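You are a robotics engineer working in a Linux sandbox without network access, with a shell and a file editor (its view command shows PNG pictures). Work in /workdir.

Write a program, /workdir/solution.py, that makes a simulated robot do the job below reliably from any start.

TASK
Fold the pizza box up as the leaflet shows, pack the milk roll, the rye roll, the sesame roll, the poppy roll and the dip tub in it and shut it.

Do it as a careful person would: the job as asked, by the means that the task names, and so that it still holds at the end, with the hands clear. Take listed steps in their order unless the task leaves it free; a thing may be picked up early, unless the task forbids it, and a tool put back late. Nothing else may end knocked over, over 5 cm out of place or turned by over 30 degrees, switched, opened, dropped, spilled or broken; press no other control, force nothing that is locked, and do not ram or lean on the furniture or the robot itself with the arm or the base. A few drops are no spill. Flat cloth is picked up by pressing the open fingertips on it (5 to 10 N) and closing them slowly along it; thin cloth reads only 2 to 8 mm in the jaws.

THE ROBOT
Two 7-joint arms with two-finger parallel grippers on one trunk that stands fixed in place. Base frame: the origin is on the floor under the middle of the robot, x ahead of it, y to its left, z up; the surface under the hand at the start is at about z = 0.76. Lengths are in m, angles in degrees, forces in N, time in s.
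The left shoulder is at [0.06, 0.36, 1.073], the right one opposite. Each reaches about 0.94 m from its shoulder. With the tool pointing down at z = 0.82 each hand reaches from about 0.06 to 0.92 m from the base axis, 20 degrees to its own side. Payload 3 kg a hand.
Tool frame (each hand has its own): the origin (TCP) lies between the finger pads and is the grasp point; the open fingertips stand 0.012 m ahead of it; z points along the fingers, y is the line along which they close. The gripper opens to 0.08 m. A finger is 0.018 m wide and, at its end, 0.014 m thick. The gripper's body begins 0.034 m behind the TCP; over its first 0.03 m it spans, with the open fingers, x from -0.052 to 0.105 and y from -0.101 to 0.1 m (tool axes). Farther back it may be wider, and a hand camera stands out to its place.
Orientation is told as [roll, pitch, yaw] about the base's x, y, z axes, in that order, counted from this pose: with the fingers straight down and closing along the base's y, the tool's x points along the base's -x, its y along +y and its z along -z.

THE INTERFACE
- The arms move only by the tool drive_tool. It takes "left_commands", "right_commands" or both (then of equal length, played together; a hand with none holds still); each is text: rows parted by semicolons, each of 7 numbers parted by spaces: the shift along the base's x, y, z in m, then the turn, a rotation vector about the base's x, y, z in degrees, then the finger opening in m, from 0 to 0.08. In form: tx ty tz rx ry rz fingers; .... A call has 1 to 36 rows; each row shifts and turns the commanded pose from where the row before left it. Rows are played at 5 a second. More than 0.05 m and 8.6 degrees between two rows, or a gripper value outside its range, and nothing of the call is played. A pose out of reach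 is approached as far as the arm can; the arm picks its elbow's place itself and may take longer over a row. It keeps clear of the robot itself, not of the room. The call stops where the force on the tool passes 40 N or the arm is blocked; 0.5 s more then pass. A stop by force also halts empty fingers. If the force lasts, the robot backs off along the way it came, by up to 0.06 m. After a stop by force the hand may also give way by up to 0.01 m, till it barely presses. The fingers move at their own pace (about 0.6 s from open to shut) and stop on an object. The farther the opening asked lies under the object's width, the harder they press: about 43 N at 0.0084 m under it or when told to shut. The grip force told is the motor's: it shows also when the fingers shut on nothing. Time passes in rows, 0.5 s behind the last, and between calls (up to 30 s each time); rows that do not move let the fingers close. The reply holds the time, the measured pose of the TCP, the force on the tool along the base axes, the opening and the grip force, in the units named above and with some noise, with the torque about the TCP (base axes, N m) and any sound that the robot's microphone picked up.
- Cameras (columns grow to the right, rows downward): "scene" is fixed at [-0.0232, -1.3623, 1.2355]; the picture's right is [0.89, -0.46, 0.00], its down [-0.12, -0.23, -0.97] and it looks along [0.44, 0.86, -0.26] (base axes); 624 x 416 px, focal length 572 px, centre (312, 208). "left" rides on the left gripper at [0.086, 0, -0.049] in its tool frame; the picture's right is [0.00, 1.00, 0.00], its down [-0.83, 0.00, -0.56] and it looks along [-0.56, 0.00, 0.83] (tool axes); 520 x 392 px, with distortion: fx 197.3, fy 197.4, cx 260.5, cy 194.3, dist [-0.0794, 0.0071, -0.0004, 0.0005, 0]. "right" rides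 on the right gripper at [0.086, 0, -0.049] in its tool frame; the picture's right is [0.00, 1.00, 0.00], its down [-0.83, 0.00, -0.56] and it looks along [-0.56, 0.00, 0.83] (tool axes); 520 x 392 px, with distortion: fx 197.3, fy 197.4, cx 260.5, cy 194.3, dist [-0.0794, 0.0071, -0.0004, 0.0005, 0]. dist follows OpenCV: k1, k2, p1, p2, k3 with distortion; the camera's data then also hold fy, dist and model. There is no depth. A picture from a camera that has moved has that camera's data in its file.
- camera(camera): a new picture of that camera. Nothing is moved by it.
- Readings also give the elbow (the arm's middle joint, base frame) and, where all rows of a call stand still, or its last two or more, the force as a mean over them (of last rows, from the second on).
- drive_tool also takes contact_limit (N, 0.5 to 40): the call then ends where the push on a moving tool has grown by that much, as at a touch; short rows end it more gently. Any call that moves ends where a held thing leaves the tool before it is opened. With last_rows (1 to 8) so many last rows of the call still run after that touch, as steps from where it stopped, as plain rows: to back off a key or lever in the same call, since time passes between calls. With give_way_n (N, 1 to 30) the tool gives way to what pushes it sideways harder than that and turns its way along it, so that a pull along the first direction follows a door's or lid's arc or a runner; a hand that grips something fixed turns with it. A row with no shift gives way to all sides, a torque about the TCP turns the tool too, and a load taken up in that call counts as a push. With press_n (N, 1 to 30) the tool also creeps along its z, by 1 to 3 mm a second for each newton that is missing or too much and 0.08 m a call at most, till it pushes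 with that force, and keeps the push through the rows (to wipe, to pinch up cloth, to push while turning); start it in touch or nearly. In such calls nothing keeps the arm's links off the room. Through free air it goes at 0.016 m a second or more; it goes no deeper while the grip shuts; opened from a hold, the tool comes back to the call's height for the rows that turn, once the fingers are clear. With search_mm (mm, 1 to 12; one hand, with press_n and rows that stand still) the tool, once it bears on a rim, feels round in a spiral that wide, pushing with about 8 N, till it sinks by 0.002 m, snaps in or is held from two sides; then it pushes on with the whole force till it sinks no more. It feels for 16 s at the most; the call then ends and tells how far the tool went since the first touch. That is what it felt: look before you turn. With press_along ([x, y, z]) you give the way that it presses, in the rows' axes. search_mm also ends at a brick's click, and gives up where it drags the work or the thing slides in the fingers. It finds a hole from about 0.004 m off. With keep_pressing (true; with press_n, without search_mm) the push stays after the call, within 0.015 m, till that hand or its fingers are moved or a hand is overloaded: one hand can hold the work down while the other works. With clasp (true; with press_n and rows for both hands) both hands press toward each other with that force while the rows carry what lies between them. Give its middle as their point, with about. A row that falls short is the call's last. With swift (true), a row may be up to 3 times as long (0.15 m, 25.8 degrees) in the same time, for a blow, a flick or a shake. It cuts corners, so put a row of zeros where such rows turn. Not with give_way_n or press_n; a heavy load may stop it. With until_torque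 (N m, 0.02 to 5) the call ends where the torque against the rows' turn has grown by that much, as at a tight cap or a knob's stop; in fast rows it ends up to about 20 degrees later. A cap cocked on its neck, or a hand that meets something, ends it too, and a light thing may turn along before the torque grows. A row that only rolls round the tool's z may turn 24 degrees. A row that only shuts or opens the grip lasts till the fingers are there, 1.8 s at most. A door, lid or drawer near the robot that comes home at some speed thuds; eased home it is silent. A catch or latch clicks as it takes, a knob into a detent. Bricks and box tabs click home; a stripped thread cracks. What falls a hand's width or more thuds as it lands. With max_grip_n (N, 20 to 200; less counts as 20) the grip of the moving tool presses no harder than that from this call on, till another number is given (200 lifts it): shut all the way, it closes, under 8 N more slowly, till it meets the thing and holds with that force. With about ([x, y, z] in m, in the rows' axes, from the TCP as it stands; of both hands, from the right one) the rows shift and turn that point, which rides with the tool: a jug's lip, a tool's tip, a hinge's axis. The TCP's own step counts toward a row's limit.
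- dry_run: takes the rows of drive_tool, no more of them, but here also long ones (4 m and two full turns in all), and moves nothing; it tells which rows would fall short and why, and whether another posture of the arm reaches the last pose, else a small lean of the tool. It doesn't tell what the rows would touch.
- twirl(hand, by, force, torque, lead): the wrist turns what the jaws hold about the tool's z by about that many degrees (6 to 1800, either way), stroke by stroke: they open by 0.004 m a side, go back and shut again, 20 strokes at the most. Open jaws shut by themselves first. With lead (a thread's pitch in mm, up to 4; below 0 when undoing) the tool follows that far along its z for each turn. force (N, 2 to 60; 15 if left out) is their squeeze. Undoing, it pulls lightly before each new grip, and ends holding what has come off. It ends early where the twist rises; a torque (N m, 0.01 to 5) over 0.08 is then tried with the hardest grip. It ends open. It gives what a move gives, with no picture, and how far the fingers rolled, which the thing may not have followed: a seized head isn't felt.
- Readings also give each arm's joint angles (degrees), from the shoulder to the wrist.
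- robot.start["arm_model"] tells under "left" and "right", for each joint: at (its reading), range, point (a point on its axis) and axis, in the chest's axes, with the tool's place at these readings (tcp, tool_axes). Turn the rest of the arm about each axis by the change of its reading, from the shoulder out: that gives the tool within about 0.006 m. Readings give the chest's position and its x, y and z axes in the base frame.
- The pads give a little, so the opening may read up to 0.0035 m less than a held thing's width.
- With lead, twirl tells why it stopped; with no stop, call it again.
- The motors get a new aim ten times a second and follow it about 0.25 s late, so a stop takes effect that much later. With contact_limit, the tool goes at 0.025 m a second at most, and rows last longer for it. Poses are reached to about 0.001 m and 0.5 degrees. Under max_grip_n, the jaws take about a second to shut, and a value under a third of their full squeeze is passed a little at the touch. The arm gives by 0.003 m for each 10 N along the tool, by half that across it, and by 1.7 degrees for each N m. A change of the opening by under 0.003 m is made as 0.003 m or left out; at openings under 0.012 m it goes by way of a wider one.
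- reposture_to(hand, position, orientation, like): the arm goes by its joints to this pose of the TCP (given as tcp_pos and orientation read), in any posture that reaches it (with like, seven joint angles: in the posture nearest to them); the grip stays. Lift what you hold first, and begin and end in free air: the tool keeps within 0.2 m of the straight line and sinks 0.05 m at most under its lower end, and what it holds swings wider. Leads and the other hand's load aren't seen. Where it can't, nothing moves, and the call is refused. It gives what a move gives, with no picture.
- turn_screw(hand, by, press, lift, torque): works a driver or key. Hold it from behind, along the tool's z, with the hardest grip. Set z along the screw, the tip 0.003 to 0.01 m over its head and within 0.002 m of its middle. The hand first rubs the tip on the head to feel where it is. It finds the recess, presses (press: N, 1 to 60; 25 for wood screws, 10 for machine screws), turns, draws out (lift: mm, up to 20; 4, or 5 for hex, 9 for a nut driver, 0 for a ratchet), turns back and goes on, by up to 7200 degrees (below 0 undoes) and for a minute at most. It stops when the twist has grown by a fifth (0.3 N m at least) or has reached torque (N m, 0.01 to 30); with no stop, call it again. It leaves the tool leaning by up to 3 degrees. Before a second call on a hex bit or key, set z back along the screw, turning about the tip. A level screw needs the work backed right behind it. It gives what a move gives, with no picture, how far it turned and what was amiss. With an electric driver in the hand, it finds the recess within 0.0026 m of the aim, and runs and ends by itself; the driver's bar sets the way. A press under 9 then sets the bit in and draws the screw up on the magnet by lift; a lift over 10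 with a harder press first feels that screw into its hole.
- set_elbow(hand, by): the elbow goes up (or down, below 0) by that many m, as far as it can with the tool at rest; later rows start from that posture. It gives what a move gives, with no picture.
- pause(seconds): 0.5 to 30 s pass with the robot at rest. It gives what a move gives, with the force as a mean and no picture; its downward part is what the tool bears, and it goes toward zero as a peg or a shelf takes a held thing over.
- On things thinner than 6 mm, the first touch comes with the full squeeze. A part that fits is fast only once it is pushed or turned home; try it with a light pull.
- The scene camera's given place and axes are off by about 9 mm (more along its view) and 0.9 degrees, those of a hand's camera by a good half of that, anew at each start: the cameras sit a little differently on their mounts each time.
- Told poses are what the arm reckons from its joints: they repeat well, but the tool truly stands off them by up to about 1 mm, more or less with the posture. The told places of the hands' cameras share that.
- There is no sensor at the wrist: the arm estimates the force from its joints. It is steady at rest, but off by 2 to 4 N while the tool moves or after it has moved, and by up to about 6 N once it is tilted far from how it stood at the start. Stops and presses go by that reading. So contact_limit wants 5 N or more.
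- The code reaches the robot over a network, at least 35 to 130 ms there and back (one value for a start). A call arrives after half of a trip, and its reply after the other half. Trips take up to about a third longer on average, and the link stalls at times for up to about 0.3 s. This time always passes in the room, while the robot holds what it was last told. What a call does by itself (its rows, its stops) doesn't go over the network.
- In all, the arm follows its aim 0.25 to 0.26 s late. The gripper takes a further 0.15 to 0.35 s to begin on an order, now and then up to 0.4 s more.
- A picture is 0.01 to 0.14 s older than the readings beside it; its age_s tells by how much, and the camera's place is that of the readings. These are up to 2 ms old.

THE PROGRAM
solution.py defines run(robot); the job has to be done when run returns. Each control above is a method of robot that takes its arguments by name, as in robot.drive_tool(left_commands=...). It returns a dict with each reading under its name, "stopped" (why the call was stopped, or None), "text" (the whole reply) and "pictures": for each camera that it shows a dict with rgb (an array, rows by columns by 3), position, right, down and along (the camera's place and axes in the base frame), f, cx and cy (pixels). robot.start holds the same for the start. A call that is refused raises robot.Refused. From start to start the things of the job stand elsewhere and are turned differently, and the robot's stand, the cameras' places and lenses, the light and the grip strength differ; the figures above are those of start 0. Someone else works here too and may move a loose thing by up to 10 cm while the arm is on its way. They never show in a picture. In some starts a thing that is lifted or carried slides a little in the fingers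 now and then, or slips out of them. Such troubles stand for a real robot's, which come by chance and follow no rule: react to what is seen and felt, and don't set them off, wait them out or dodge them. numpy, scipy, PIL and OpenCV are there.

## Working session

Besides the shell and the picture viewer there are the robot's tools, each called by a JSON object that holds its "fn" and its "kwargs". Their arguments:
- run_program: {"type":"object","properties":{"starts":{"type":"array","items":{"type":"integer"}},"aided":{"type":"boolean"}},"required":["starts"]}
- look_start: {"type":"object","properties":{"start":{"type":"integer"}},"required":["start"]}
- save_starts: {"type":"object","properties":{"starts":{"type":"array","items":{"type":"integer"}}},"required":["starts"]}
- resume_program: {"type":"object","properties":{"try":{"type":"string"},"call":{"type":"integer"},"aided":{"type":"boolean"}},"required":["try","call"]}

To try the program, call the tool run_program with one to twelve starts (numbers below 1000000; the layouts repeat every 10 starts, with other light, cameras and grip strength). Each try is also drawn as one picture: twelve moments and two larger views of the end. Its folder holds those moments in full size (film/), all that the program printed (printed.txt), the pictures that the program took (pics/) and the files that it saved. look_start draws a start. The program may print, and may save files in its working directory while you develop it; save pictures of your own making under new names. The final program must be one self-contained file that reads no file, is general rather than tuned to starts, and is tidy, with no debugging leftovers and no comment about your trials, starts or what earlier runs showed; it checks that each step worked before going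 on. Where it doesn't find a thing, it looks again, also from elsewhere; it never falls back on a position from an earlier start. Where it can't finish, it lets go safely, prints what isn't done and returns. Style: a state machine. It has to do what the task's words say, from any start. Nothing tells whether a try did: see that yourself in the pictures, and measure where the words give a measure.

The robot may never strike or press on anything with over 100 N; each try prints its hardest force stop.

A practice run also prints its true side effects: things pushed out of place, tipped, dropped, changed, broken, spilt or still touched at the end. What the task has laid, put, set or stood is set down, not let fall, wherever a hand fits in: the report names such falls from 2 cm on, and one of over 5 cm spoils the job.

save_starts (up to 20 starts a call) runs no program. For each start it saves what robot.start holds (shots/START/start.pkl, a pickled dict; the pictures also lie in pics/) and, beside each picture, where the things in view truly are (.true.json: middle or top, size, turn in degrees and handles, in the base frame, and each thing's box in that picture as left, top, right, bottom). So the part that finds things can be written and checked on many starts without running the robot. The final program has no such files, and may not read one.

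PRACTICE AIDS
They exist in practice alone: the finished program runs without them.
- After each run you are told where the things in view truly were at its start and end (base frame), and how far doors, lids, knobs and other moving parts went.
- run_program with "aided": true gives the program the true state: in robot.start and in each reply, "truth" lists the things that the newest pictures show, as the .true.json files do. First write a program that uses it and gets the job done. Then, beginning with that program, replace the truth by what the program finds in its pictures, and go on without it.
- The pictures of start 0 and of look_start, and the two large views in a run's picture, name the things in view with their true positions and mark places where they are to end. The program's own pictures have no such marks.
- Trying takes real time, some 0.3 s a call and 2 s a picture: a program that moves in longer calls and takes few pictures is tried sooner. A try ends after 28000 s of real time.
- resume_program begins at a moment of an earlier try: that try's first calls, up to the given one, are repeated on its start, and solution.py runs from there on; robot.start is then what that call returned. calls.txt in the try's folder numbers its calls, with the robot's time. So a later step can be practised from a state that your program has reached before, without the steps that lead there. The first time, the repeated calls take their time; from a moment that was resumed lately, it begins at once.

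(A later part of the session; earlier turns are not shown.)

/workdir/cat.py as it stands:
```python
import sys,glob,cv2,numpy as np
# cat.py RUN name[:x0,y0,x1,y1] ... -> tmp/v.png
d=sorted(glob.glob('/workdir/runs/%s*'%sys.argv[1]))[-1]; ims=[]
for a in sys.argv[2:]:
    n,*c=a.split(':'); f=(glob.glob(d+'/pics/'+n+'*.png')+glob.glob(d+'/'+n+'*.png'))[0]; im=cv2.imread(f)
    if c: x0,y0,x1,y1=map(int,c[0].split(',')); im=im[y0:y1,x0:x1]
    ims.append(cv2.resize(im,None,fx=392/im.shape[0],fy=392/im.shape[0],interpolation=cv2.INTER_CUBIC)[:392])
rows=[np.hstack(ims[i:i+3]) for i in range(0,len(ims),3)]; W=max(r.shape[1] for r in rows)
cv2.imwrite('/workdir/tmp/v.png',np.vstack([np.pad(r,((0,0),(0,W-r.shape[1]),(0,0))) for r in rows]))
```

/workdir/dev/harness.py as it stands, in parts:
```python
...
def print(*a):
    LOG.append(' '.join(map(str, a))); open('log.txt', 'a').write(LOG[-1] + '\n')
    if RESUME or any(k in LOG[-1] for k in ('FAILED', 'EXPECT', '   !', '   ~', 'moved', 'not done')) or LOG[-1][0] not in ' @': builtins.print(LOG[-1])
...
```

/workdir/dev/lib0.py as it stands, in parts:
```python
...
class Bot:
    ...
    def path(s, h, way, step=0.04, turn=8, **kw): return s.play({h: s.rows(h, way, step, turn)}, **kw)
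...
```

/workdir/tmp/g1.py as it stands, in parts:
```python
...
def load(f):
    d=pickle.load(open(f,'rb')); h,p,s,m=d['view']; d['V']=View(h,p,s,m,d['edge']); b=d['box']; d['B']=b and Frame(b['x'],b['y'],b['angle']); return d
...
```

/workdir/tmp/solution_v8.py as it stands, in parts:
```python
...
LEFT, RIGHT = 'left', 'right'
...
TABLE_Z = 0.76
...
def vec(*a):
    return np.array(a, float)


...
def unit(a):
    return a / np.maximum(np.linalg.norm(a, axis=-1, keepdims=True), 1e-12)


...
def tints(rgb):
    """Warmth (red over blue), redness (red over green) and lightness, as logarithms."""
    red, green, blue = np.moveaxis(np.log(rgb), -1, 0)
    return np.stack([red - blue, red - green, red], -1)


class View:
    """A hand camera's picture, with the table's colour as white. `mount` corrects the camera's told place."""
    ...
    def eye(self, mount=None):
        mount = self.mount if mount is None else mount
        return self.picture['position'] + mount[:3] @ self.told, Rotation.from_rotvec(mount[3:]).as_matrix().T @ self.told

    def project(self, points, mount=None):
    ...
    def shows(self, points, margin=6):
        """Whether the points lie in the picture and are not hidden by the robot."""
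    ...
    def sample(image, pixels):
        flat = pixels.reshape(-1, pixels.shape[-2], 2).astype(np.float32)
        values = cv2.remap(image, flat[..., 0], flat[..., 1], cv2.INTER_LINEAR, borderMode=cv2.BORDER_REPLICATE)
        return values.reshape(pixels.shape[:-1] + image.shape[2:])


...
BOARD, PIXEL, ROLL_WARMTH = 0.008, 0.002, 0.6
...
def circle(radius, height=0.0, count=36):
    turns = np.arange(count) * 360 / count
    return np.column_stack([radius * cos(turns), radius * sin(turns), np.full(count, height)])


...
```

View /workdir/tmp/v.png

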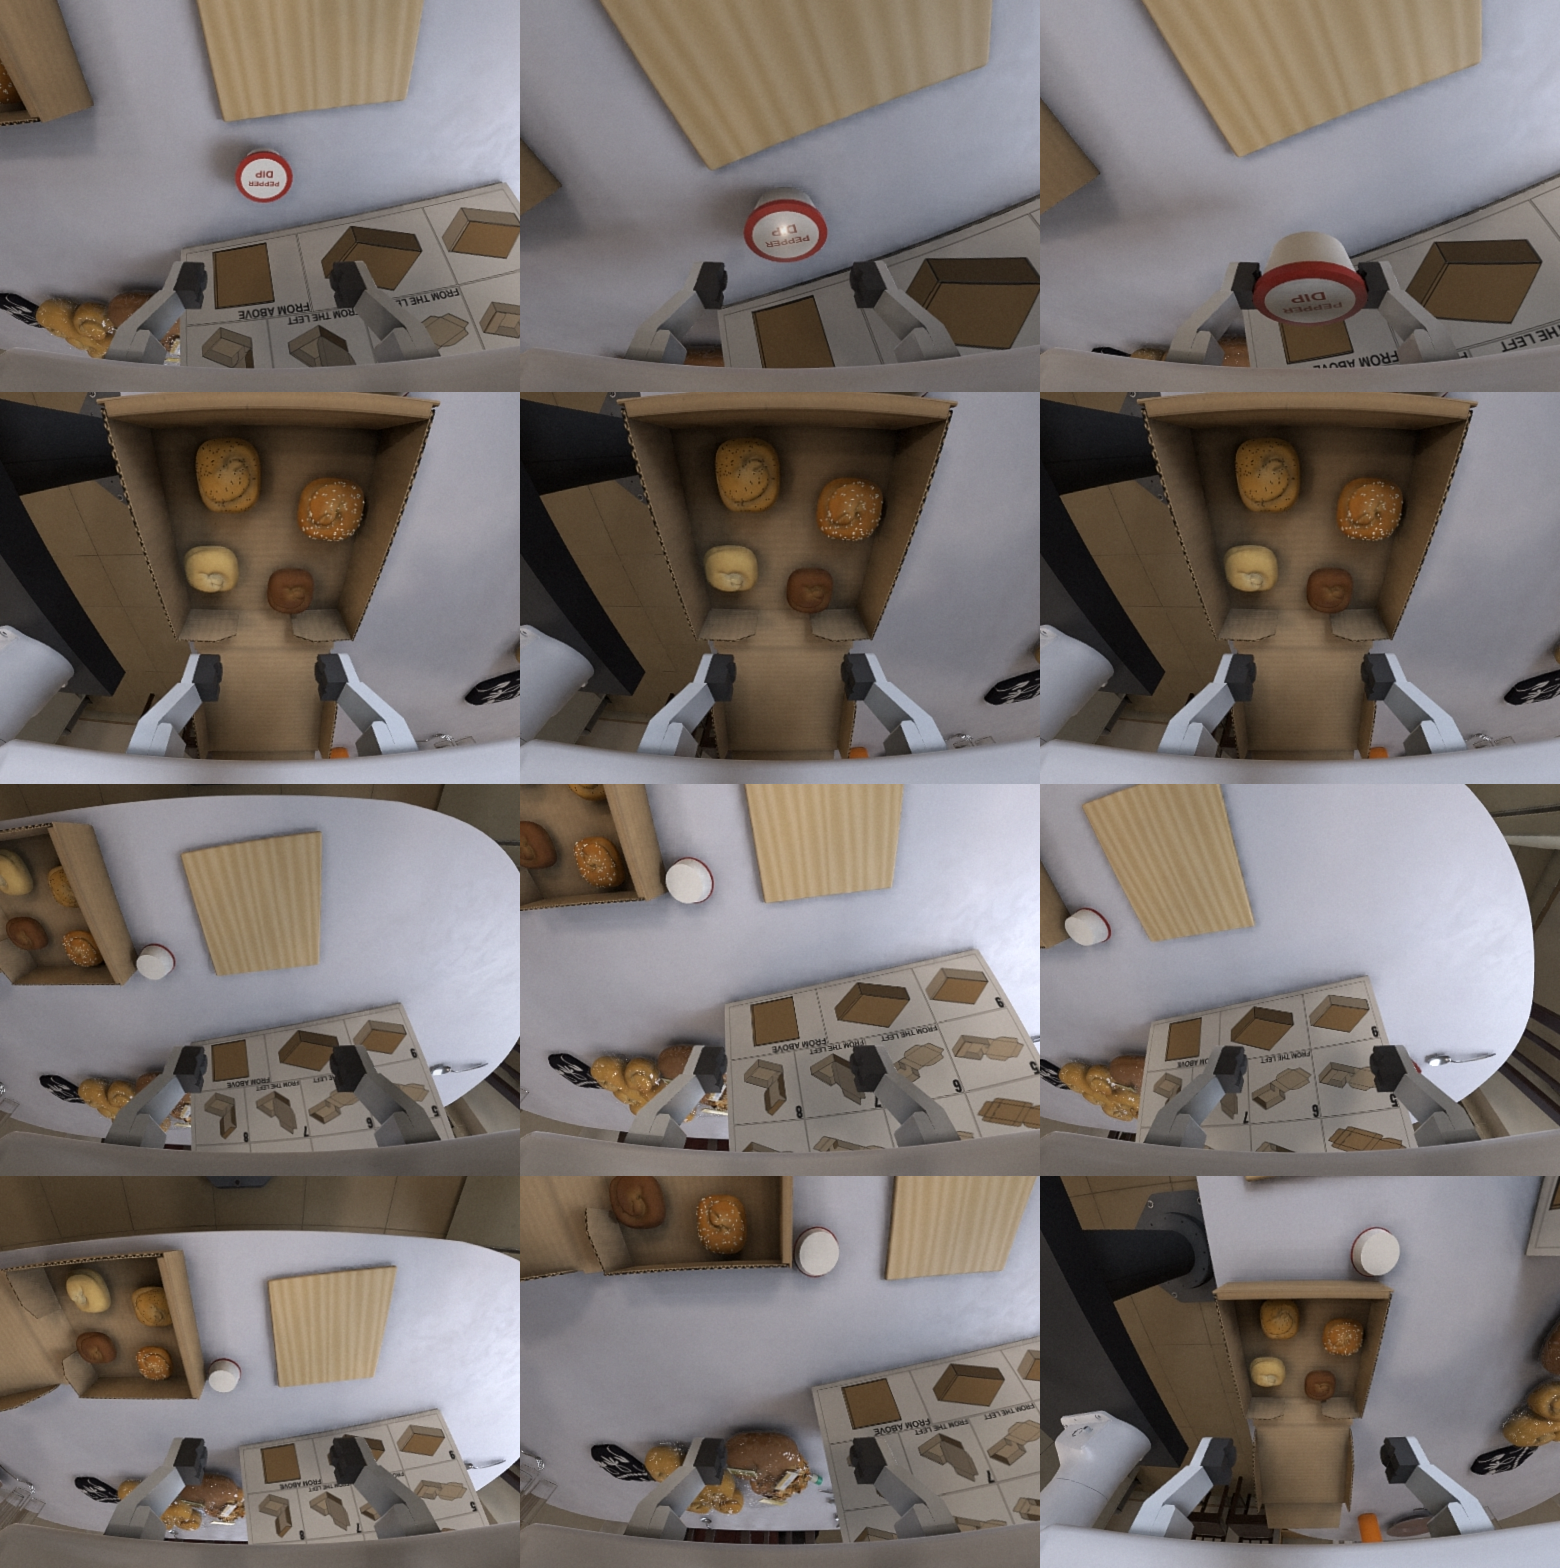

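```bash
cd /workdir && cat mk.py && ls fin dev tmp/x6*.py && cat tmp/x63.py && cat tmp/ed.py
```

```text
"""mk.py [final] [RESUME=run@call] [STOP=state] [CHEAT=1] [SAVE=1] [VERBOSE=0] [RETRY=1]"""
import sys, glob, base64, subprocess
src = ''.join(open(f).read() for f in sorted(glob.glob('/workdir/fin/*.py')))
if 'final' not in sys.argv:
    o = dict(RESUME='', STOP='', CHEAT='0', SAVE='1', VERBOSE='1', RETRY='0', TRACE='0', EXP=''); o.update(a.split('=') for a in sys.argv[1:]); call = 0; blob = ''
    if o['RESUME']:
        run, call = o['RESUME'].split('@'); call = int(call)
        f = glob.glob('/workdir/runs/%s*/**/state%03d.pkl' % (run, call), recursive=True)[0]; blob = base64.b64encode(open(f, 'rb').read()).decode(); print('resume', f)
    src += '\n\nRESUME = %r\nCALL0 = %d\nSTOP = %r\n' % (blob, call, o['STOP']) + ''.join('%s = %s\n' % (k, o[k]) for k in ('CHEAT', 'SAVE', 'VERBOSE', 'RETRY', 'TRACE')) + open('/workdir/dev/harness.py').read()
if 'final' not in sys.argv and o['EXP']: src += open('/workdir/tmp/%s.py' % o['EXP']).read()
open('/workdir/solution.py', 'w').write(src)
subprocess.run([sys.executable, '-c', 'import solution'], cwd='/workdir')
tmp/x6.py
tmp/x60.py
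tmp/x61.py
tmp/x62.py
tmp/x63.py
tmp/x64.py
tmp/x65.py
tmp/x66.py
tmp/x67.py
tmp/x68.py
tmp/x69.py

dev:
dry.py
dry_stubs.py
e1.py
e2.py
e3.py
e4.py
e5.py
e6.py
e7.py
e8.py
fake.py
goodsgap.py
grid.py
harness.py
kin.py
lib0.py
lib1.py
model.py
old_steps3.txt
old_steps4.txt
r1.py
r2.py
steps1.py
steps2.py
steps3.py
steps4.py
tl.py
verify.py

fin:
a_geom.py
b_box.py
c_see.py
d_arms.py
e_job.py
f_lid.py
g_pack.py
h_shut.py


def exp(job):
    """Lets chosen goods go near the end of their carry, as a slip would; None: only the report, the good stays in the hand."""
    arms, real, done = job.arms, Arms.go, set()
    SHORT = {'dip tub': 0.045}
    def go(self, hand, *poses, **pace):
        if job.state == 'stow' and pace.get('step') == 0.025 and job.good in SHORT and job.good not in done:
            done.add(job.good); a, b = poses
            if SHORT[job.good]:
                near = a.toward(b, 1 - SHORT[job.good] / np.linalg.norm(b.p - a.p))
                real(self, hand, a, near, near, *[near.opened(0.07)] * 4, *[near] * 4, b, **pace)
            else: real(self, hand, *poses, **pace)
            self.slips += 1; print('   injected slip', job.good)
        else: real(self, hand, *poses, **pace)
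    Arms.go = go
    job.work(job.stow)
def sub(f, a, b, n=1):
    f='/workdir/'+f; s=open(f).read(); assert s.count(a)>=1, (f,a); open(f,'w').write(s.replace(a,b) if n==0 else s.replace(a,b,n))
def cut(f, start, end, new):
    f='/workdir/'+f; s=open(f).read(); i=s.index(start); k=s.index(end,i+1) if end else len(s); open(f,'w').write(s[:i]+new+s[k:])
```

```bash
cd /workdir && python - <<'E'
import json,glob
f=sorted(glob.glob('shots/*/pics/*left*.true.json'))[0]
for t in (json.load(open(f)) if isinstance(json.load(open(f)),list) else json.load(open(f)).get('things',[])):
    if 'tub' in str(t) or 'rye' in str(t): print(t)
E
cat dev/resume.py 2>/dev/null | head -70; python cat.py 151_start7908 512_left:100,140,220,230 514_left:110,50,230,140 516_left:0,95,120,185 497_left:190,215,350,335 487_left:200,175,333,275 520_left:240,30,360,120
```

```text
{'name': 'rye roll', 'centre': [0.489, 0.03, 0.781], 'size': [0.054, 0.05, 0.027], 'yaw': -55.0, 'tilt': 0, 'foot_top_z': [0.768, 0.795], 'box': [127, 76, 163, 113]}
{'name': 'dip tub', 'centre': [0.669, 0.04, 0.773], 'size': [0.053, 0.053, 0.026], 'yaw': -88.0, 'tilt': 0, 'foot_top_z': [0.76, 0.786], 'box': [160, 170, 186, 193]}
```

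View /workdir/tmp/v.png

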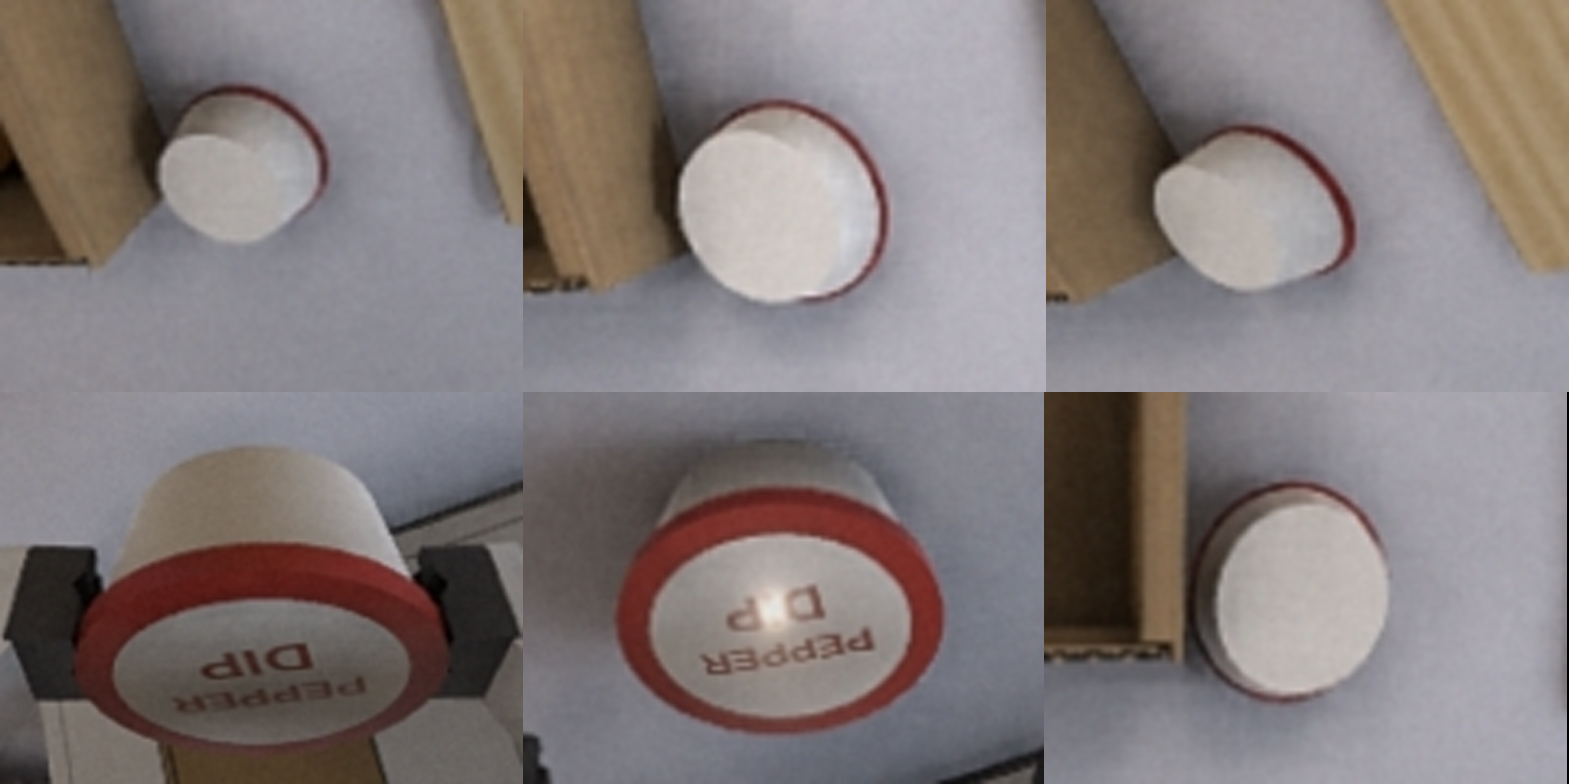

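```bash
cd /workdir && cat dev/harness.py && cat tmp/x66.py && ls -d runs/14[0-5]_* | tr '\n' ' ' && sed -n 1,60p dev/kin.py
```

```text
# ================================================================ development harness
import pickle, base64, time, traceback
TRUE_NAMES = {'right side': ('side', NEAR), 'left side': ('side', FAR), 'right lid wing': ('wing', NEAR), 'left lid wing': ('wing', FAR), 'lid flap': 'flap',
              'right front ear': ('ear', NEAR, FRONT), 'right back ear': ('ear', NEAR, BACK), 'left front ear': ('ear', FAR, FRONT), 'left back ear': ('ear', FAR, BACK)}
PIV = {'right side': (-.0915, 0), 'left side': (.0915, 0), 'front wall': (0, .0965), 'back wall': (0, -.0965)}
def short(k):
    return ''.join(w[0] for w in k.split()) if isinstance(k, str) and ' ' in k else k if isinstance(k, str) else k[0][0] + 'nf'[k[1] > 0] + ('BF'[k[2] > 0] if len(k) > 2 else '')
def true_box(T):
    T = {k.replace('pizza box ', ''): t for k, t in T.items()}
    bends = {TRUE_NAMES.get(k, k): t['now'] for k, t in T.items() if 'now' in t}
    t = T.get('pizza box')
    if not t: return None, bends
    th = wrap(t['yaw'] - 180)
    A = np.array([(0, 0)] + [PIV[k] for k in PIV if k in T], float); B = np.array([t['centre'][:2]] + [T[k]['pivot'][:2] for k in PIV if k in T]); a, c = A - A.mean(0), B - B.mean(0)
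    if len(A) > 2: th = 0.4 * th + 0.6 * np.degrees(np.arctan2((a[:, 0] * c[:, 1] - a[:, 1] * c[:, 0]).sum(), (a * c).sum()))
    return Frame(*(B.mean(0) - turn((0, 0, 1), th)[:2, :2] @ A.mean(0)), th), bends
class Spy:
    def __init__(s, robot): s.r, s.T, s.n, s.start, s.Refused = robot, {}, CALL0, robot.start, robot.Refused; s.felt = []; s.hand = LEFT
    def __getattr__(s, name):
        def call(**kw):
            try: r = getattr(s.r, name)(**kw); s.n += 1
            except s.Refused as e: print('   ! refused', s.n, s.job.state, name, kw.get('hand'), str(e)[:100], [s.job.arms.reply[h + '_joint angles'] for h in HANDS]); raise
            if name == 'camera': s.T.update({t['name']: t for t in r.get('truth', [])})
            else: s.T = {}
            if name == 'pause': s.felt.append('%.1f/%.1f' % (r[s.hand + '_gripper_width'] * 1000, r[s.hand + '_finger_force']))
            if r.get('stopped'): print('   -' if 'left the tool' in r['stopped'] and s.job.state in ('grasp', 'exp', 'inner_wall', 'square_wings') else '   !', s.n, s.job.state, r['stopped'][:90])
            for l in r['text'].split('\n'):
                if 'out of reach' in l: print('   !', s.n, l[:200])
                if l.startswith('heard') and 'click' not in l: print('   ~', s.n, l[:80])
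            return r
        return call
_squeeze = Arms.squeeze
def squeeze(self, hand):
    self.robot.felt = []; self.robot.hand = hand; r = _squeeze(self, hand)
    print('   feel %.1f %.1f/%.1f' % (self.aim[hand].width * 1000, self.read(hand, 'gripper_width') * 1000, self.read(hand, 'finger_force')), *self.robot.felt, '= %.2f' % r); return r
Arms.squeeze = squeeze
_touch = Arms.touch
def touch(self, hand, pose):
    _touch(self, hand, pose); print('   touch', self.robot.n, hand, '%.1f' % (1000 * self.height_error[hand]))
Arms.touch = touch
class Dev(Job):
    def view(self, hand):
        v = Job.view(self, hand)
        if SAVE and hand == LEFT and self.state in ('survey_goods', 'find_good', 'grasp', 'stow', 'tuck_flap'):
            pickle.dump({'view': (v.hand, v.picture, v.spheres, v.mount.copy()), 'true': {k: t for k, t in self.robot.T.items() if k in GOODS}, 'box': self.box and vars(self.box), 'edge': self.edge, 'state': self.state, 'good': self.good, 'packed': list(self.packed), 'hand': (self.arms.aim[LEFT].p, self.arms.aim[LEFT].yaw)}, open('goods%03d.pkl' % self.robot.n, 'wb'))
        return v
    def calibrate(self, hand, views): self.logged(lambda: Job.calibrate(self, hand, views), views, [], True)
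    def locate(self, views): self.logged(lambda: Job.locate(self, views), views, self.creases)
    def logged(self, call, views, creases, calibrate=False):
        before = (self.box, dict(self.bends)); error = None
        try: call()
        except Failed as e: error = e
        F, bends = true_box(self.robot.T); ag = '%d/%d' % agreement(views, self.box, self.bends)
        if SAVE: pickle.dump({'views': [(v.hand, v.picture, v.spheres, v.mount.copy()) for v in views], 'before': (vars(before[0]), before[1]), 'creases': list(creases), 'true': F and vars(F), 'bends': bends, 'state': self.state}, open('look%03d.pkl' % self.robot.n, 'wb'))
        if F:
            e = F.local(self.box.origin) * 1000
            print('   look %d (%.3f %.3f %.1f) err %.1f %.1f %.1f %s |' % (self.robot.n, F.x, F.y, F.angle, e[0], e[1], self.box.angle - F.angle, ag), ' '.join('%s %.0f/%s' % (short(k), self.bends.get(k, 0), '%.0f' % bends[k] if k in bends else '?') for k in creases))
            if CHEAT == 1 and not calibrate: self.box = F; self.bends.update(bends); error = None
        else: print('   look %d (%.3f %.3f %.1f) %s |' % (self.robot.n, self.box.x, self.box.y, self.box.angle, ag), ' '.join('%s %.0f' % (short(k), self.bends.get(k, 0)) for k in creases))
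        if error: raise error
    def sight(self, pose, reach):
        old = dict(self.goods); R = Job.sight(self, pose, reach); found = self.goods[self.good] if R else None
        if self.state == 'stow':
            if R: print('   ! stayed behind', self.robot.n, self.good)
            return R
        t = self.robot.T.get(self.good); true = t and Good(*t['centre'][:2], t['yaw'], round(t['foot_top_z'][0] - TABLE_Z, 4))
        if true and self.good in old and self.state == 'grasp' and np.linalg.norm(true.origin - old[self.good].origin) > 0.02: print('   moved', self.good, np.round((true.origin - old[self.good].origin)[:2] * 1000), true.floor, 'hand z', round(self.arms.aim[LEFT].p[2] - 0.772, 3))
        if true: print('   see', self.robot.n, self.good, found and '%s yaw %.0f floor %.3f/%.3f' % (np.round((found.origin - true.origin)[:2] * 1000), wrap(4 * (found.angle - true.angle)) / 4, found.floor, true.floor), 'lies %s tilt %.0f' % (np.round((self.box.local(true.origin)[:2] - SPOTS[GOODS.index(self.good)][:2]) * 1000), t['tilt']) if abs(self.box.local(true.origin)[1]) < .09 else '')
        else: print('   see', self.robot.n, self.good, bool(found), len(self.goods))
        return R
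    def peek(self, tag, cameras=('scene', LEFT)):
        if not VERBOSE: return
        if self.state == 'stow':
            self.view(LEFT); t = self.robot.T.get(self.good); a = self.arms.aim[LEFT]
            return print('   peek', self.robot.n, tag, t and np.round(a.axes.T @ (t['centre'] - a.p) * 1000), t and t['tilt'], self.arms.read(LEFT, 'gripper_width'), self.arms.read(LEFT, 'finger_force'))
        for c in cameras: self.robot.camera(camera=c)
        F, b = true_box(self.robot.T); print('   peek', self.robot.n, tag, F and np.round(self.box.local(F.origin)[:2] * 1000), F and round(F.angle - self.box.angle, 1), ' '.join('%s %.0f' % (short(k), b[k]) for k in (['back wall', 'lid', 'flap'] + WINGS if self.locked else self.creases) if k in b), np.round(self.arms.read(LEFT, 'contact_force')), np.round(self.arms.read(RIGHT, 'contact_force')), [float(self.arms.read(h, 'finger_force')) for h in HANDS])
    def step(self, state):
        self.state = state.__name__
        pickle.dump({'state': self.state, 'job': {k: v for k, v in vars(self).items() if k not in ('robot', 'arms', 'box', 'goods')}, 'goods': {k: (g.x, g.y, g.angle, g.floor) for k, g in self.goods.items()}, 'grips': self.arms.grips, 'box': self.box and (self.box.x, self.box.y, self.box.angle),
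                     'aim': {h: (p.p, p.lean, p.yaw, p.width) for h, p in self.arms.aim.items()}, 'holds': self.arms.holds, 'reply': {k: v for k, v in self.arms.reply.items() if k not in ('pictures', 'truth')}}, open('state%03d.pkl' % self.robot.n, 'wb'))
        print('@%d %s' % (self.robot.n, self.state))
        if self.state == STOP: return None
        try: return state(self)
        except Failed as e:
            if RETRY: raise
            print('   FAILED', e); return None
STATES = 'survey survey_table survey_goods place_blank start_far_side near_side far_side back_ears front_ears square_sides front_wall inner_wall lock_tabs back_wall flap wings square_wings turn_back find_good grasp stow raise_lid tuck_flap press_lid'.split()
def _wrap(name):
    def state(self): return self.step(getattr(Job, name))
    state.__name__ = name; setattr(Dev, name, state)
for _name in STATES: _wrap(_name)
import builtins
LOG = []
def print(*a):
    LOG.append(' '.join(map(str, a))); open('log.txt', 'a').write(LOG[-1] + '\n')
    if RESUME or any(k in LOG[-1] for k in ('FAILED', 'EXPECT', '   !', '   ~', 'moved', 'not done')) or LOG[-1][0] not in ' @': builtins.print(LOG[-1])
def run(robot):
    spy = Spy(robot)
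    if RESUME:
        S = pickle.loads(base64.b64decode(RESUME)); spy.start = S['reply']; job = Dev(spy); vars(job).update(S['job']); job.box = S['box'] and Frame(*S['box'])
        job.arms.aim = {h: Pose(*p) for h, p in S['aim'].items()}; job.arms.holds = S['holds']; job.arms.grips = S.get('grips', set()); job.goods = {k: Good(*g) for k, g in S.get('goods', {}).items()}; state = getattr(job, S['state'])
    else: job = Dev(spy); state = job.survey
    spy.job = job
    if TRACE:
        play = job.arms.play
        def traced(hands, path):
            done = 0
            if len(path) < 12: return play(hands, path)
            for i in range(0, len(path), TRACE):
                done += play(hands, path[i:i + TRACE])
                if job.arms.reply['stopped']: break
                job.peek('%s %d/%d w %.4f %.4f' % (''.join(h[0] for h in hands), done, len(path), *[job.arms.read(h, 'gripper_width') for h in HANDS]), ('scene', hands[0]))
            return done
        job.arms.play = traced
    if 'exp' in globals(): job.state = 'exp'; return exp(job)
    job.work(state)


def exp(job):
    """Lays the held good on its side on the table, as a slip might."""
    arms = job.arms; w = arms.aim[LEFT].width
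    arms.go(LEFT, arms.above(LEFT, 0.1), step=0.015)
    def at(h, lean, width=w): return BASE.pose((job.edge + 0.07, 0.3, h), 90, lean_y=lean, width=width, on=(0, 0, -0.012))
    arms.go(LEFT, at(0.14, 0), at(0.14, 68), step=0.02, swing=4)
    arms.go(LEFT, at(0.034, 68), step=0.01)
    arms.go(LEFT, *[at(0.034, 68, 0.075)] * 4, at(0.14, 68, 0.075), at(0.14, 0, 0.075))
    for c in ('scene', LEFT): job.robot.camera(camera=c)
    t = job.robot.T.get(job.good); print('   injected', t and (t['centre'], t['tilt']))
    job.in_hand = False; del job.goods[job.good]
    job.work(job.find_good)
runs/140_start4025 runs/140_start4029 runs/141_start4035 runs/141_start4039 runs/142_start4025 runs/143_start5100 runs/143_start5101 runs/143_start5102 runs/143_start5103 runs/143_start5104 runs/143_start5105 runs/143_start5106 runs/143_start5107 runs/143_start5108 runs/143_start5109 runs/143_start5112 runs/143_start5114 runs/144_start5102 runs/144_start5112 runs/145_start5102 """Offline arm model: forward/inverse kinematics and a rough clearance measure."""
import numpy as np
from scipy.spatial.transform import Rotation as Rot
DH = [(0, .333, 0), (0, 0, -90), (0, .316, 90), (.0825, 0, 90), (-.0825, .384, -90), (0, 0, 90), (.088, 0, 90)]
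LO = np.array([-164, -99, -164, 6, -164, -33, -209.]); HI = np.array([164, 99, 164, 174, 164, 179, 119.])
def frames(h, j):
    s = 1 if h == 'right' else -1
    q = np.radians([s * j[0], j[1], s * j[2], -j[3], s * j[4], 180 - j[5], s * j[6] + 45])
    T = np.eye(4); T[:3, 3] = (0.06, -0.36 * s, 0.74); out = []
    for (a, d, al), t in zip(DH, q):
        ca, sa = np.cos(np.radians(al)), np.sin(np.radians(al)); c, n = np.cos(t), np.sin(t)
        T = T @ np.array([[c, -n, 0, a], [n * ca, c * ca, -sa, -d * sa], [n * sa, c * sa, ca, d * ca], [0, 0, 0, 1]]); out.append(T)
    E = np.eye(4); E[:3, :3] = Rot.from_euler('z', 135, degrees=True).as_matrix(); E[2, 3] = 0.207
    out.append(T @ E); return out
def jac(h, Fs):
    s = 1 if h == 'right' else -1; sg = [s, 1, s, -1, s, -1, s]; p = Fs[7][:3, 3]
    return np.array([np.r_[np.cross(F[:3, 2], p - F[:3, 3]), F[:3, 2]] * g for F, g in zip(Fs[:7], sg)]).T
HOME = np.array([10, -10, 5, 125, 2, 65, 15.])
def ik(h, p, R, j, it=60, bias=0.05):
    a = ik0(h, p, R, j, it, bias)
    if a[1] < 0.001 and a[2] < 1: return a
    b = ik0(h, p, R, j, 40, 0, 3e-3, 36)
    return b if b[1] < a[1] + 0.02 else a
def ik0(h, p, R, j, it=60, bias=0.05, damp=1e-4, lo4=6):
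    LO = globals()['LO'].copy(); LO[3] = lo4
    j = np.array(j, float)
    for k in range(it):
        Fs = frames(h, j); T = Fs[7]
        e = np.r_[p - T[:3, 3], Rot.from_matrix(R @ T[:3, :3].T).as_rotvec()]
        if np.linalg.norm(e) < 1e-4 and k > 5: break
        J = jac(h, Fs); Ji = J.T @ np.linalg.inv(J @ J.T + damp * np.eye(6))
        d = Ji @ e + (np.eye(7) - Ji @ J) @ (np.radians(HOME - j) * [1, 1, 1, 1, 1, 1, 0]) * bias * (k < 5)
        d *= min(1, 0.2 / max(1e-9, np.abs(d).max())); j = np.clip(j + np.degrees(d), LO, HI)
    return j, np.linalg.norm(e[:3]), np.degrees(np.linalg.norm(e[3:]))
def track(h, p, R, j):
    T = frames(h, j)[7]; p0, R0 = T[:3, 3], T[:3, :3]; rv = Rot.from_matrix(R @ R0.T).as_rotvec()
    n = int(max(np.linalg.norm(p - p0) / 0.03, np.linalg.norm(rv) / 0.12)) + 1
    for i in range(1, n + 1): j, a, b = ik(h, p0 + (p - p0) * i / n, Rot.from_rotvec(rv * i / n).as_matrix() @ R0, j, it=8 if i < n else 40)
    return j, a, b
def spheres(h, j, w=0.08):
    Fs = frames(h, j); P = [F[:3, 3] for F in Fs]; out = []
    def seg(a, b, r, n, nm):
        for t in np.linspace(0, 1, n): out.append((a + (b - a) * t, r, nm))
    s = 1 if h == 'right' else -1
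    seg(np.array([0.06, -0.36 * s, 0.78]), P[0], 0.075, 7, 'base'); seg(P[1] - Fs[1][:3, 2] * .06, P[1] + Fs[1][:3, 2] * .06, .06, 3, 'shoulder')
    seg(P[1], P[2], .06, 7, 'upper'); seg(P[3] - Fs[3][:3, 2] * .06, P[3] + Fs[3][:3, 2] * .06, .06, 3, 'elbow')
    a = P[4] - Fs[4][:3, 2] * .384
    seg(a, P[4] - Fs[4][:3, 2] * .22, .06, 4, 'fore'); seg(P[4] - Fs[4][:3, 2] * .2 + Fs[4][:3, 1] * .07, P[4] + Fs[4][:3, 1] * .08, .04, 5, 'fore2')
    seg(P[4] - Fs[4][:3, 1] * .01, P[4] + Fs[4][:3, 1] * .07, .058, 3, 'wrist'); seg(P[6] - Fs[6][:3, 2] * .05, P[6] + Fs[6][:3, 2] * .08, .047, 5, 'link7')
    T = Fs[7]; t = lambda *v: T[:3, 3] + T[:3, :3] @ np.array(v)
    for z in (-.058, -.08): seg(t(0, -.078, z), t(0, .078, z), .026, 7, 'hand')
    seg(t(.03, 0, -.1), t(.09, 0, -.062), .014, 4, 'stalk'); seg(t(.09, -.01, -.065), t(.09, .01, -.065), .022, 2, 'cam'); out.append((t(-.038, 0, -.08), .02, 'box'))
    for g in (-1, 1): seg(t(0, g * (w / 2 + .007), .003), t(0, g * (w / 2 + .012), -.03), .011, 3, 'finger')
    return np.array([o[0] for o in out]), np.array([o[1] for o in out]), [o[2] for o in out]
def gap(A, B):
    D = np.linalg.norm(A[0][:, None] - B[0][None], axis=2) - A[1][:, None] - B[1][None]
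    i, k = np.unravel_index(D.argmin(), D.shape); return D[i, k], A[2][i], B[2][k]
def selfgap(A):
    a = [i for i, n in enumerate(A[2]) if n in ('base', 'shoulder')]; b = [i for i, n in enumerate(A[2]) if n in ('fore2', 'wrist', 'link7', 'hand', 'stalk', 'cam', 'box')]
    sub = lambda I: (A[0][I], A[1][I], [A[2][i] for i in I]); return gap(sub(a), sub(b))
```

```bash
cd /workdir
ls runs/142_start4025 | head -30; ls runs/142_start4025/pics | grep png | head -12 | tr '\n' ' '; cat runs/142_start4025/printed.txt | head -12; python - <<'E'
import pickle,glob
for f in sorted(glob.glob('/workdir/runs/142_start4025/goods*.pkl'))[:7]:
    d=pickle.load(open(f,'rb')); print(f[-7:],d['hand'],d['true'].get('dip tub'),d['good'])
E
```

```text
calls.txt
film
film.png
goods424.pkl
goods426.pkl
goods428.pkl
goods430.pkl
goods432.pkl
goods437.pkl
goods441.pkl
goods443.pkl
goods445.pkl
goods447.pkl
goods449.pkl
goods454.pkl
goods458.pkl
goods460.pkl
goods462.pkl
goods464.pkl
goods466.pkl
goods471.pkl
goods475.pkl
goods477.pkl
goods479.pkl
goods481.pkl
goods483.pkl
goods488.pkl
goods492.pkl
goods494.pkl
goods496.pkl
472_scene.png 473_left.png 476_left.png 478_left.png 480_left.png 482_left.png 484_left.png 489_left.png 490_right.png 493_left.png 495_left.png 497_left.png    injected ([0.562, 0.3, 0.784], 76)
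@421 find_good
   see 424 dip tub None 
   see 426 dip tub None 
   see 428 dip tub None 
   see 430 dip tub None 
   see 432 dip tub None 
   ! 433 left hand out of reach, approached as far as the arm can: row 5 (row 5: the arm is stretched; short by 0.017 m and 1.0 degrees)
find_good: out of reach
   look 438 (0.575 -0.168 0.2) err 1.1 1.9 -0.5 233/260 | bw 23/? flap 51/49 wn 92/92 wf 93/92
@438 find_good
   see 441 dip tub None 
424.pkl (array([ 0.57571987, -0.1909114 ,  0.897     ]), np.float64(-90.39908398784614)) {'name': 'dip tub', 'centre': [0.562, 0.3, 0.784], 'size': [0.053, 0.053, 0.026], 'yaw': 10.0, 'tilt': 76, 'foot_top_z': [0.752, 0.815]} dip tub
426.pkl (array([0.64 , 0.055, 0.972]), 0.0) {'name': 'dip tub', 'centre': [0.562, 0.3, 0.784], 'size': [0.053, 0.053, 0.026], 'yaw': 10.0, 'tilt': 76, 'foot_top_z': [0.752, 0.815]} dip tub
428.pkl (array([0.75 , 0.005, 0.972]), 0.0) {'name': 'dip tub', 'centre': [0.562, 0.3, 0.784], 'size': [0.053, 0.053, 0.026], 'yaw': 10.0, 'tilt': 76, 'foot_top_z': [0.752, 0.815]} dip tub
430.pkl (array([0.7  , 0.205, 0.972]), 0.0) {'name': 'dip tub', 'centre': [0.562, 0.3, 0.784], 'size': [0.053, 0.053, 0.026], 'yaw': 10.0, 'tilt': 76, 'foot_top_z': [0.752, 0.815]} dip tub
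432.pkl (array([ 0.6  , -0.045,  0.972]), 0.0) {'name': 'dip tub', 'centre': [0.562, 0.3, 0.784], 'size': [0.053, 0.053, 0.026], 'yaw': 10.0, 'tilt': 76, 'foot_top_z': [0.752, 0.815]} dip tub
437.pkl (array([ 0.5753, -0.1164,  0.9722]), np.float64(-90.19999999999999)) {'name': 'dip tub', 'centre': [0.562, 0.3, 0.784], 'size': [0.053, 0.053, 0.026], 'yaw': 10.0, 'tilt': 76, 'foot_top_z': [0.752, 0.815]} dip tub
441.pkl (array([ 0.57632524, -0.19068349,  0.897     ]), np.float64(-90.30013999145783)) {'name': 'dip tub', 'centre': [0.562, 0.3, 0.784], 'size': [0.053, 0.053, 0.026], 'yaw': 10.0, 'tilt': 76, 'foot_top_z': [0.752, 0.815]} dip tub
```

```bash
cd /workdir && cat > tmp/tubfit.py <<'E'
import sys; sys.path.insert(0,'/workdir/tmp')
from solution_v8 import *

def crimson(view):
    """From 0 to 1: how surely each pixel shows the red of the tub's lid. Rolls, card and wood are yellower."""
    warmth, redness, _ = np.moveaxis(tints(cv2.GaussianBlur(view.rgb, (0, 0), 0.6)), -1, 0)
    return np.clip((2 * redness - warmth - 0.1) / 0.3, 0, 1)


def spot_red(views, low, high):
    """The place between two corners that has most red round it in all these views, or None."""
    points = np.stack(np.meshgrid(*(np.arange(a, b, PIXEL) for a, b in zip(low, high)), TABLE_Z + 0.015), -1)[:, :, 0]
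    plans = [view.sample(crimson(view), view.project(points)) * view.shows(points) for view in views]
    red = sum(np.sqrt(cv2.blur(plan, (27, 27)).clip(0)) for plan in plans)
    return points.reshape(-1, 3)[red.argmax()], red.max()


def fit_tub(views, near, log=False):
    """The middle of the tub's lid and the way that it faces, however it lies: its red parts must cover red in all views."""
    ring, up = circle(1, count=24), vec(0, 0, 1)
    points = np.vstack([0.0265 * ring, 0.024 * ring + 0.0015 * up])
    normals, areas = np.vstack([ring, np.tile(up, (24, 1))]), np.repeat((3.5, 5.0), 24)
    reds, chance = [crimson(view) for view in views], np.random.default_rng(0)

    def merit(places, ways):
        across = unit(np.cross(ways, (0.6, 0.8, 0)))
        axes = np.stack([across, np.cross(ways, across), ways], 1)
        at, facing = places[:, None] + points @ axes, normals @ axes
        return sum(((view.sample(red, view.project(at)) - 0.3) * (facing * unit(view.eye()[0] - at)).sum(-1).clip(0)) @ areas
                   for view, red in zip(views, reds))

    places, ways = near[None], np.zeros((1, 3))
    for spread in 0.012 * 0.65 ** np.arange(8):
        picks = chance.integers(len(places), size=3000)
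        places = places[picks] + spread * chance.normal(size=(3000, 3))
        ways = unit(ways[picks] + 60 * spread * chance.normal(size=(3000, 3)))
        merits = merit(places, ways)
        best = np.argsort(-merits)[:60]
        places, ways = places[best], ways[best]
        if log: print(round(spread,4), merits[best[[0,-1]]].round(1), places[0].round(4), ways[0].round(2))
    return places[0], ways[0], merits.max() / len(views)
E
cat > tmp/t1.py <<'E'
import sys; sys.path.insert(0,'/workdir/tmp')
from tubfit import *
import json,pickle,time
from PIL import Image
def load(run,n):
    d=json.load(open(f'/workdir/runs/{run}/pics/{n}_left.json')); d={k:(np.array(v) if isinstance(v,list) else v) for k,v in d.items()}
    d['rgb']=np.array(Image.open(f'/workdir/runs/{run}/pics/{n}_left.png').convert('RGB'))
    return View(LEFT,d,np.array([[9,9,9,.01]]),np.zeros(6),0.4)
sets={'inv':([load('151_start7908',n) for n in (512,514,516,518,520)],0.4,0.13),
 'side':([View(*pickle.load(open(f'/workdir/runs/142_start4025/goods{n}.pkl','rb'))['view'],0.5) for n in (426,428,430,432)],0.5,0.0),
 'up':([load('151_start7908',n) for n in (484,487)],0.4,0.13)}
ims=[]
for k,(views,edge,gy) in sets.items():
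    t=time.time(); near,s=spot_red(views,(edge,gy-0.35),(edge+0.332,gy+0.4)); print(k,near.round(3),s)
    p,w,q=fit_tub(views,near,True); print(k,p.round(4),w.round(2),np.degrees(np.arccos(w[2])).round(),q,time.time()-t)
    ims+= [(crimson(v)*255).astype(np.uint8) for v in views[:2]]
cv2.imwrite('/workdir/tmp/v.png',np.vstack([np.hstack(ims[:3]),np.hstack(ims[3:])]))
E
python tmp/t1.py
```

```text
inv [0.586 0.046 0.775] 0.9292528
0.012 [  2.5 -10.4] [0.5877 0.0315 0.7607] [-0.41  0.13 -0.9 ]
0.0078 [ 5.8 -7.7] [0.5932 0.0275 0.7652] [-0.13 -0.22 -0.97]
0.0051 [18.3 -1.7] [0.5967 0.0271 0.7556] [-0.1   0.23 -0.97]
0.0033 [19.3  6.3] [0.5969 0.0272 0.7585] [-0.12  0.05 -0.99]
0.0021 [21.7 13.9] [0.5961 0.0277 0.756 ] [-0.13  0.19 -0.97]
0.0014 [23.6 19.7] [0.5978 0.0265 0.7567] [-0.04  0.13 -0.99]
0.0009 [23.8 22. ] [0.5969 0.0267 0.7574] [-0.09  0.11 -0.99]
0.0006 [24.2 23.4] [0.5968 0.0272 0.7572] [-0.09  0.14 -0.99]
inv [0.5968 0.0272 0.7572] [-0.09  0.14 -0.99] 171.0 4.831350018180341 0.6325931549072266
side [0.56  0.326 0.775] 0.58767253
0.012 [ 9.2 -6.7] [0.5612 0.3137 0.7805] [-0.07  0.98  0.19]
0.0078 [12.7 -3.9] [0.5613 0.3107 0.7872] [-0.22  0.94  0.25]
0.0051 [ 7.4 -0.3] [0.5616 0.3219 0.7856] [-0.23  0.82  0.52]
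0.0033 [16.7  3.6] [0.5626 0.3148 0.7844] [-0.11  0.95  0.29]
0.0021 [17.8 10.1] [0.561  0.3132 0.7842] [-0.17  0.96  0.24]
0.0014 [18.2 15.9] [0.5605 0.315  0.7838] [-0.17  0.94  0.29]
0.0009 [18.2 17.6] [0.5601 0.3149 0.7834] [-0.18  0.95  0.26]
0.0006 [18.4 18.1] [0.5609 0.3149 0.7842] [-0.16  0.94  0.29]
side [0.5609 0.3149 0.7842] [-0.16  0.94  0.29] 73.0 4.598775628602413 0.45040369033813477
up [0.678 0.15  0.775] 1.1055721
0.012 [68.9 22.5] [0.6758 0.151  0.7779] [-0.63 -0.02  0.77]
0.0078 [133.6  55.2] [0.6742 0.1511 0.778 ] [-0.13  0.15  0.98]
0.0051 [131.1  82.2] [0.6768 0.1496 0.776 ] [-0.2  -0.01  0.98]
0.0033 [139.2 103.4] [0.6759 0.1497 0.778 ] [-0.06 -0.    1.  ]
0.0021 [141.2 126.8] [0.6746 0.1518 0.7789] [-0.09  0.08  0.99]
0.0014 [143.6 138.8] [0.6748 0.1502 0.78  ] [-0.05 -0.05  1.  ]
0.0009 [143.9 141.2] [0.6728 0.1508 0.7825] [-0.01 -0.01  1.  ]
0.0006 [144.8 143.3] [0.6744 0.1503 0.7802] [-0.03 -0.01  1.  ]
up [0.6744 0.1503 0.7802] [-0.03 -0.01  1.  ] 2.0 72.38278054159986 0.18975138664245605
```

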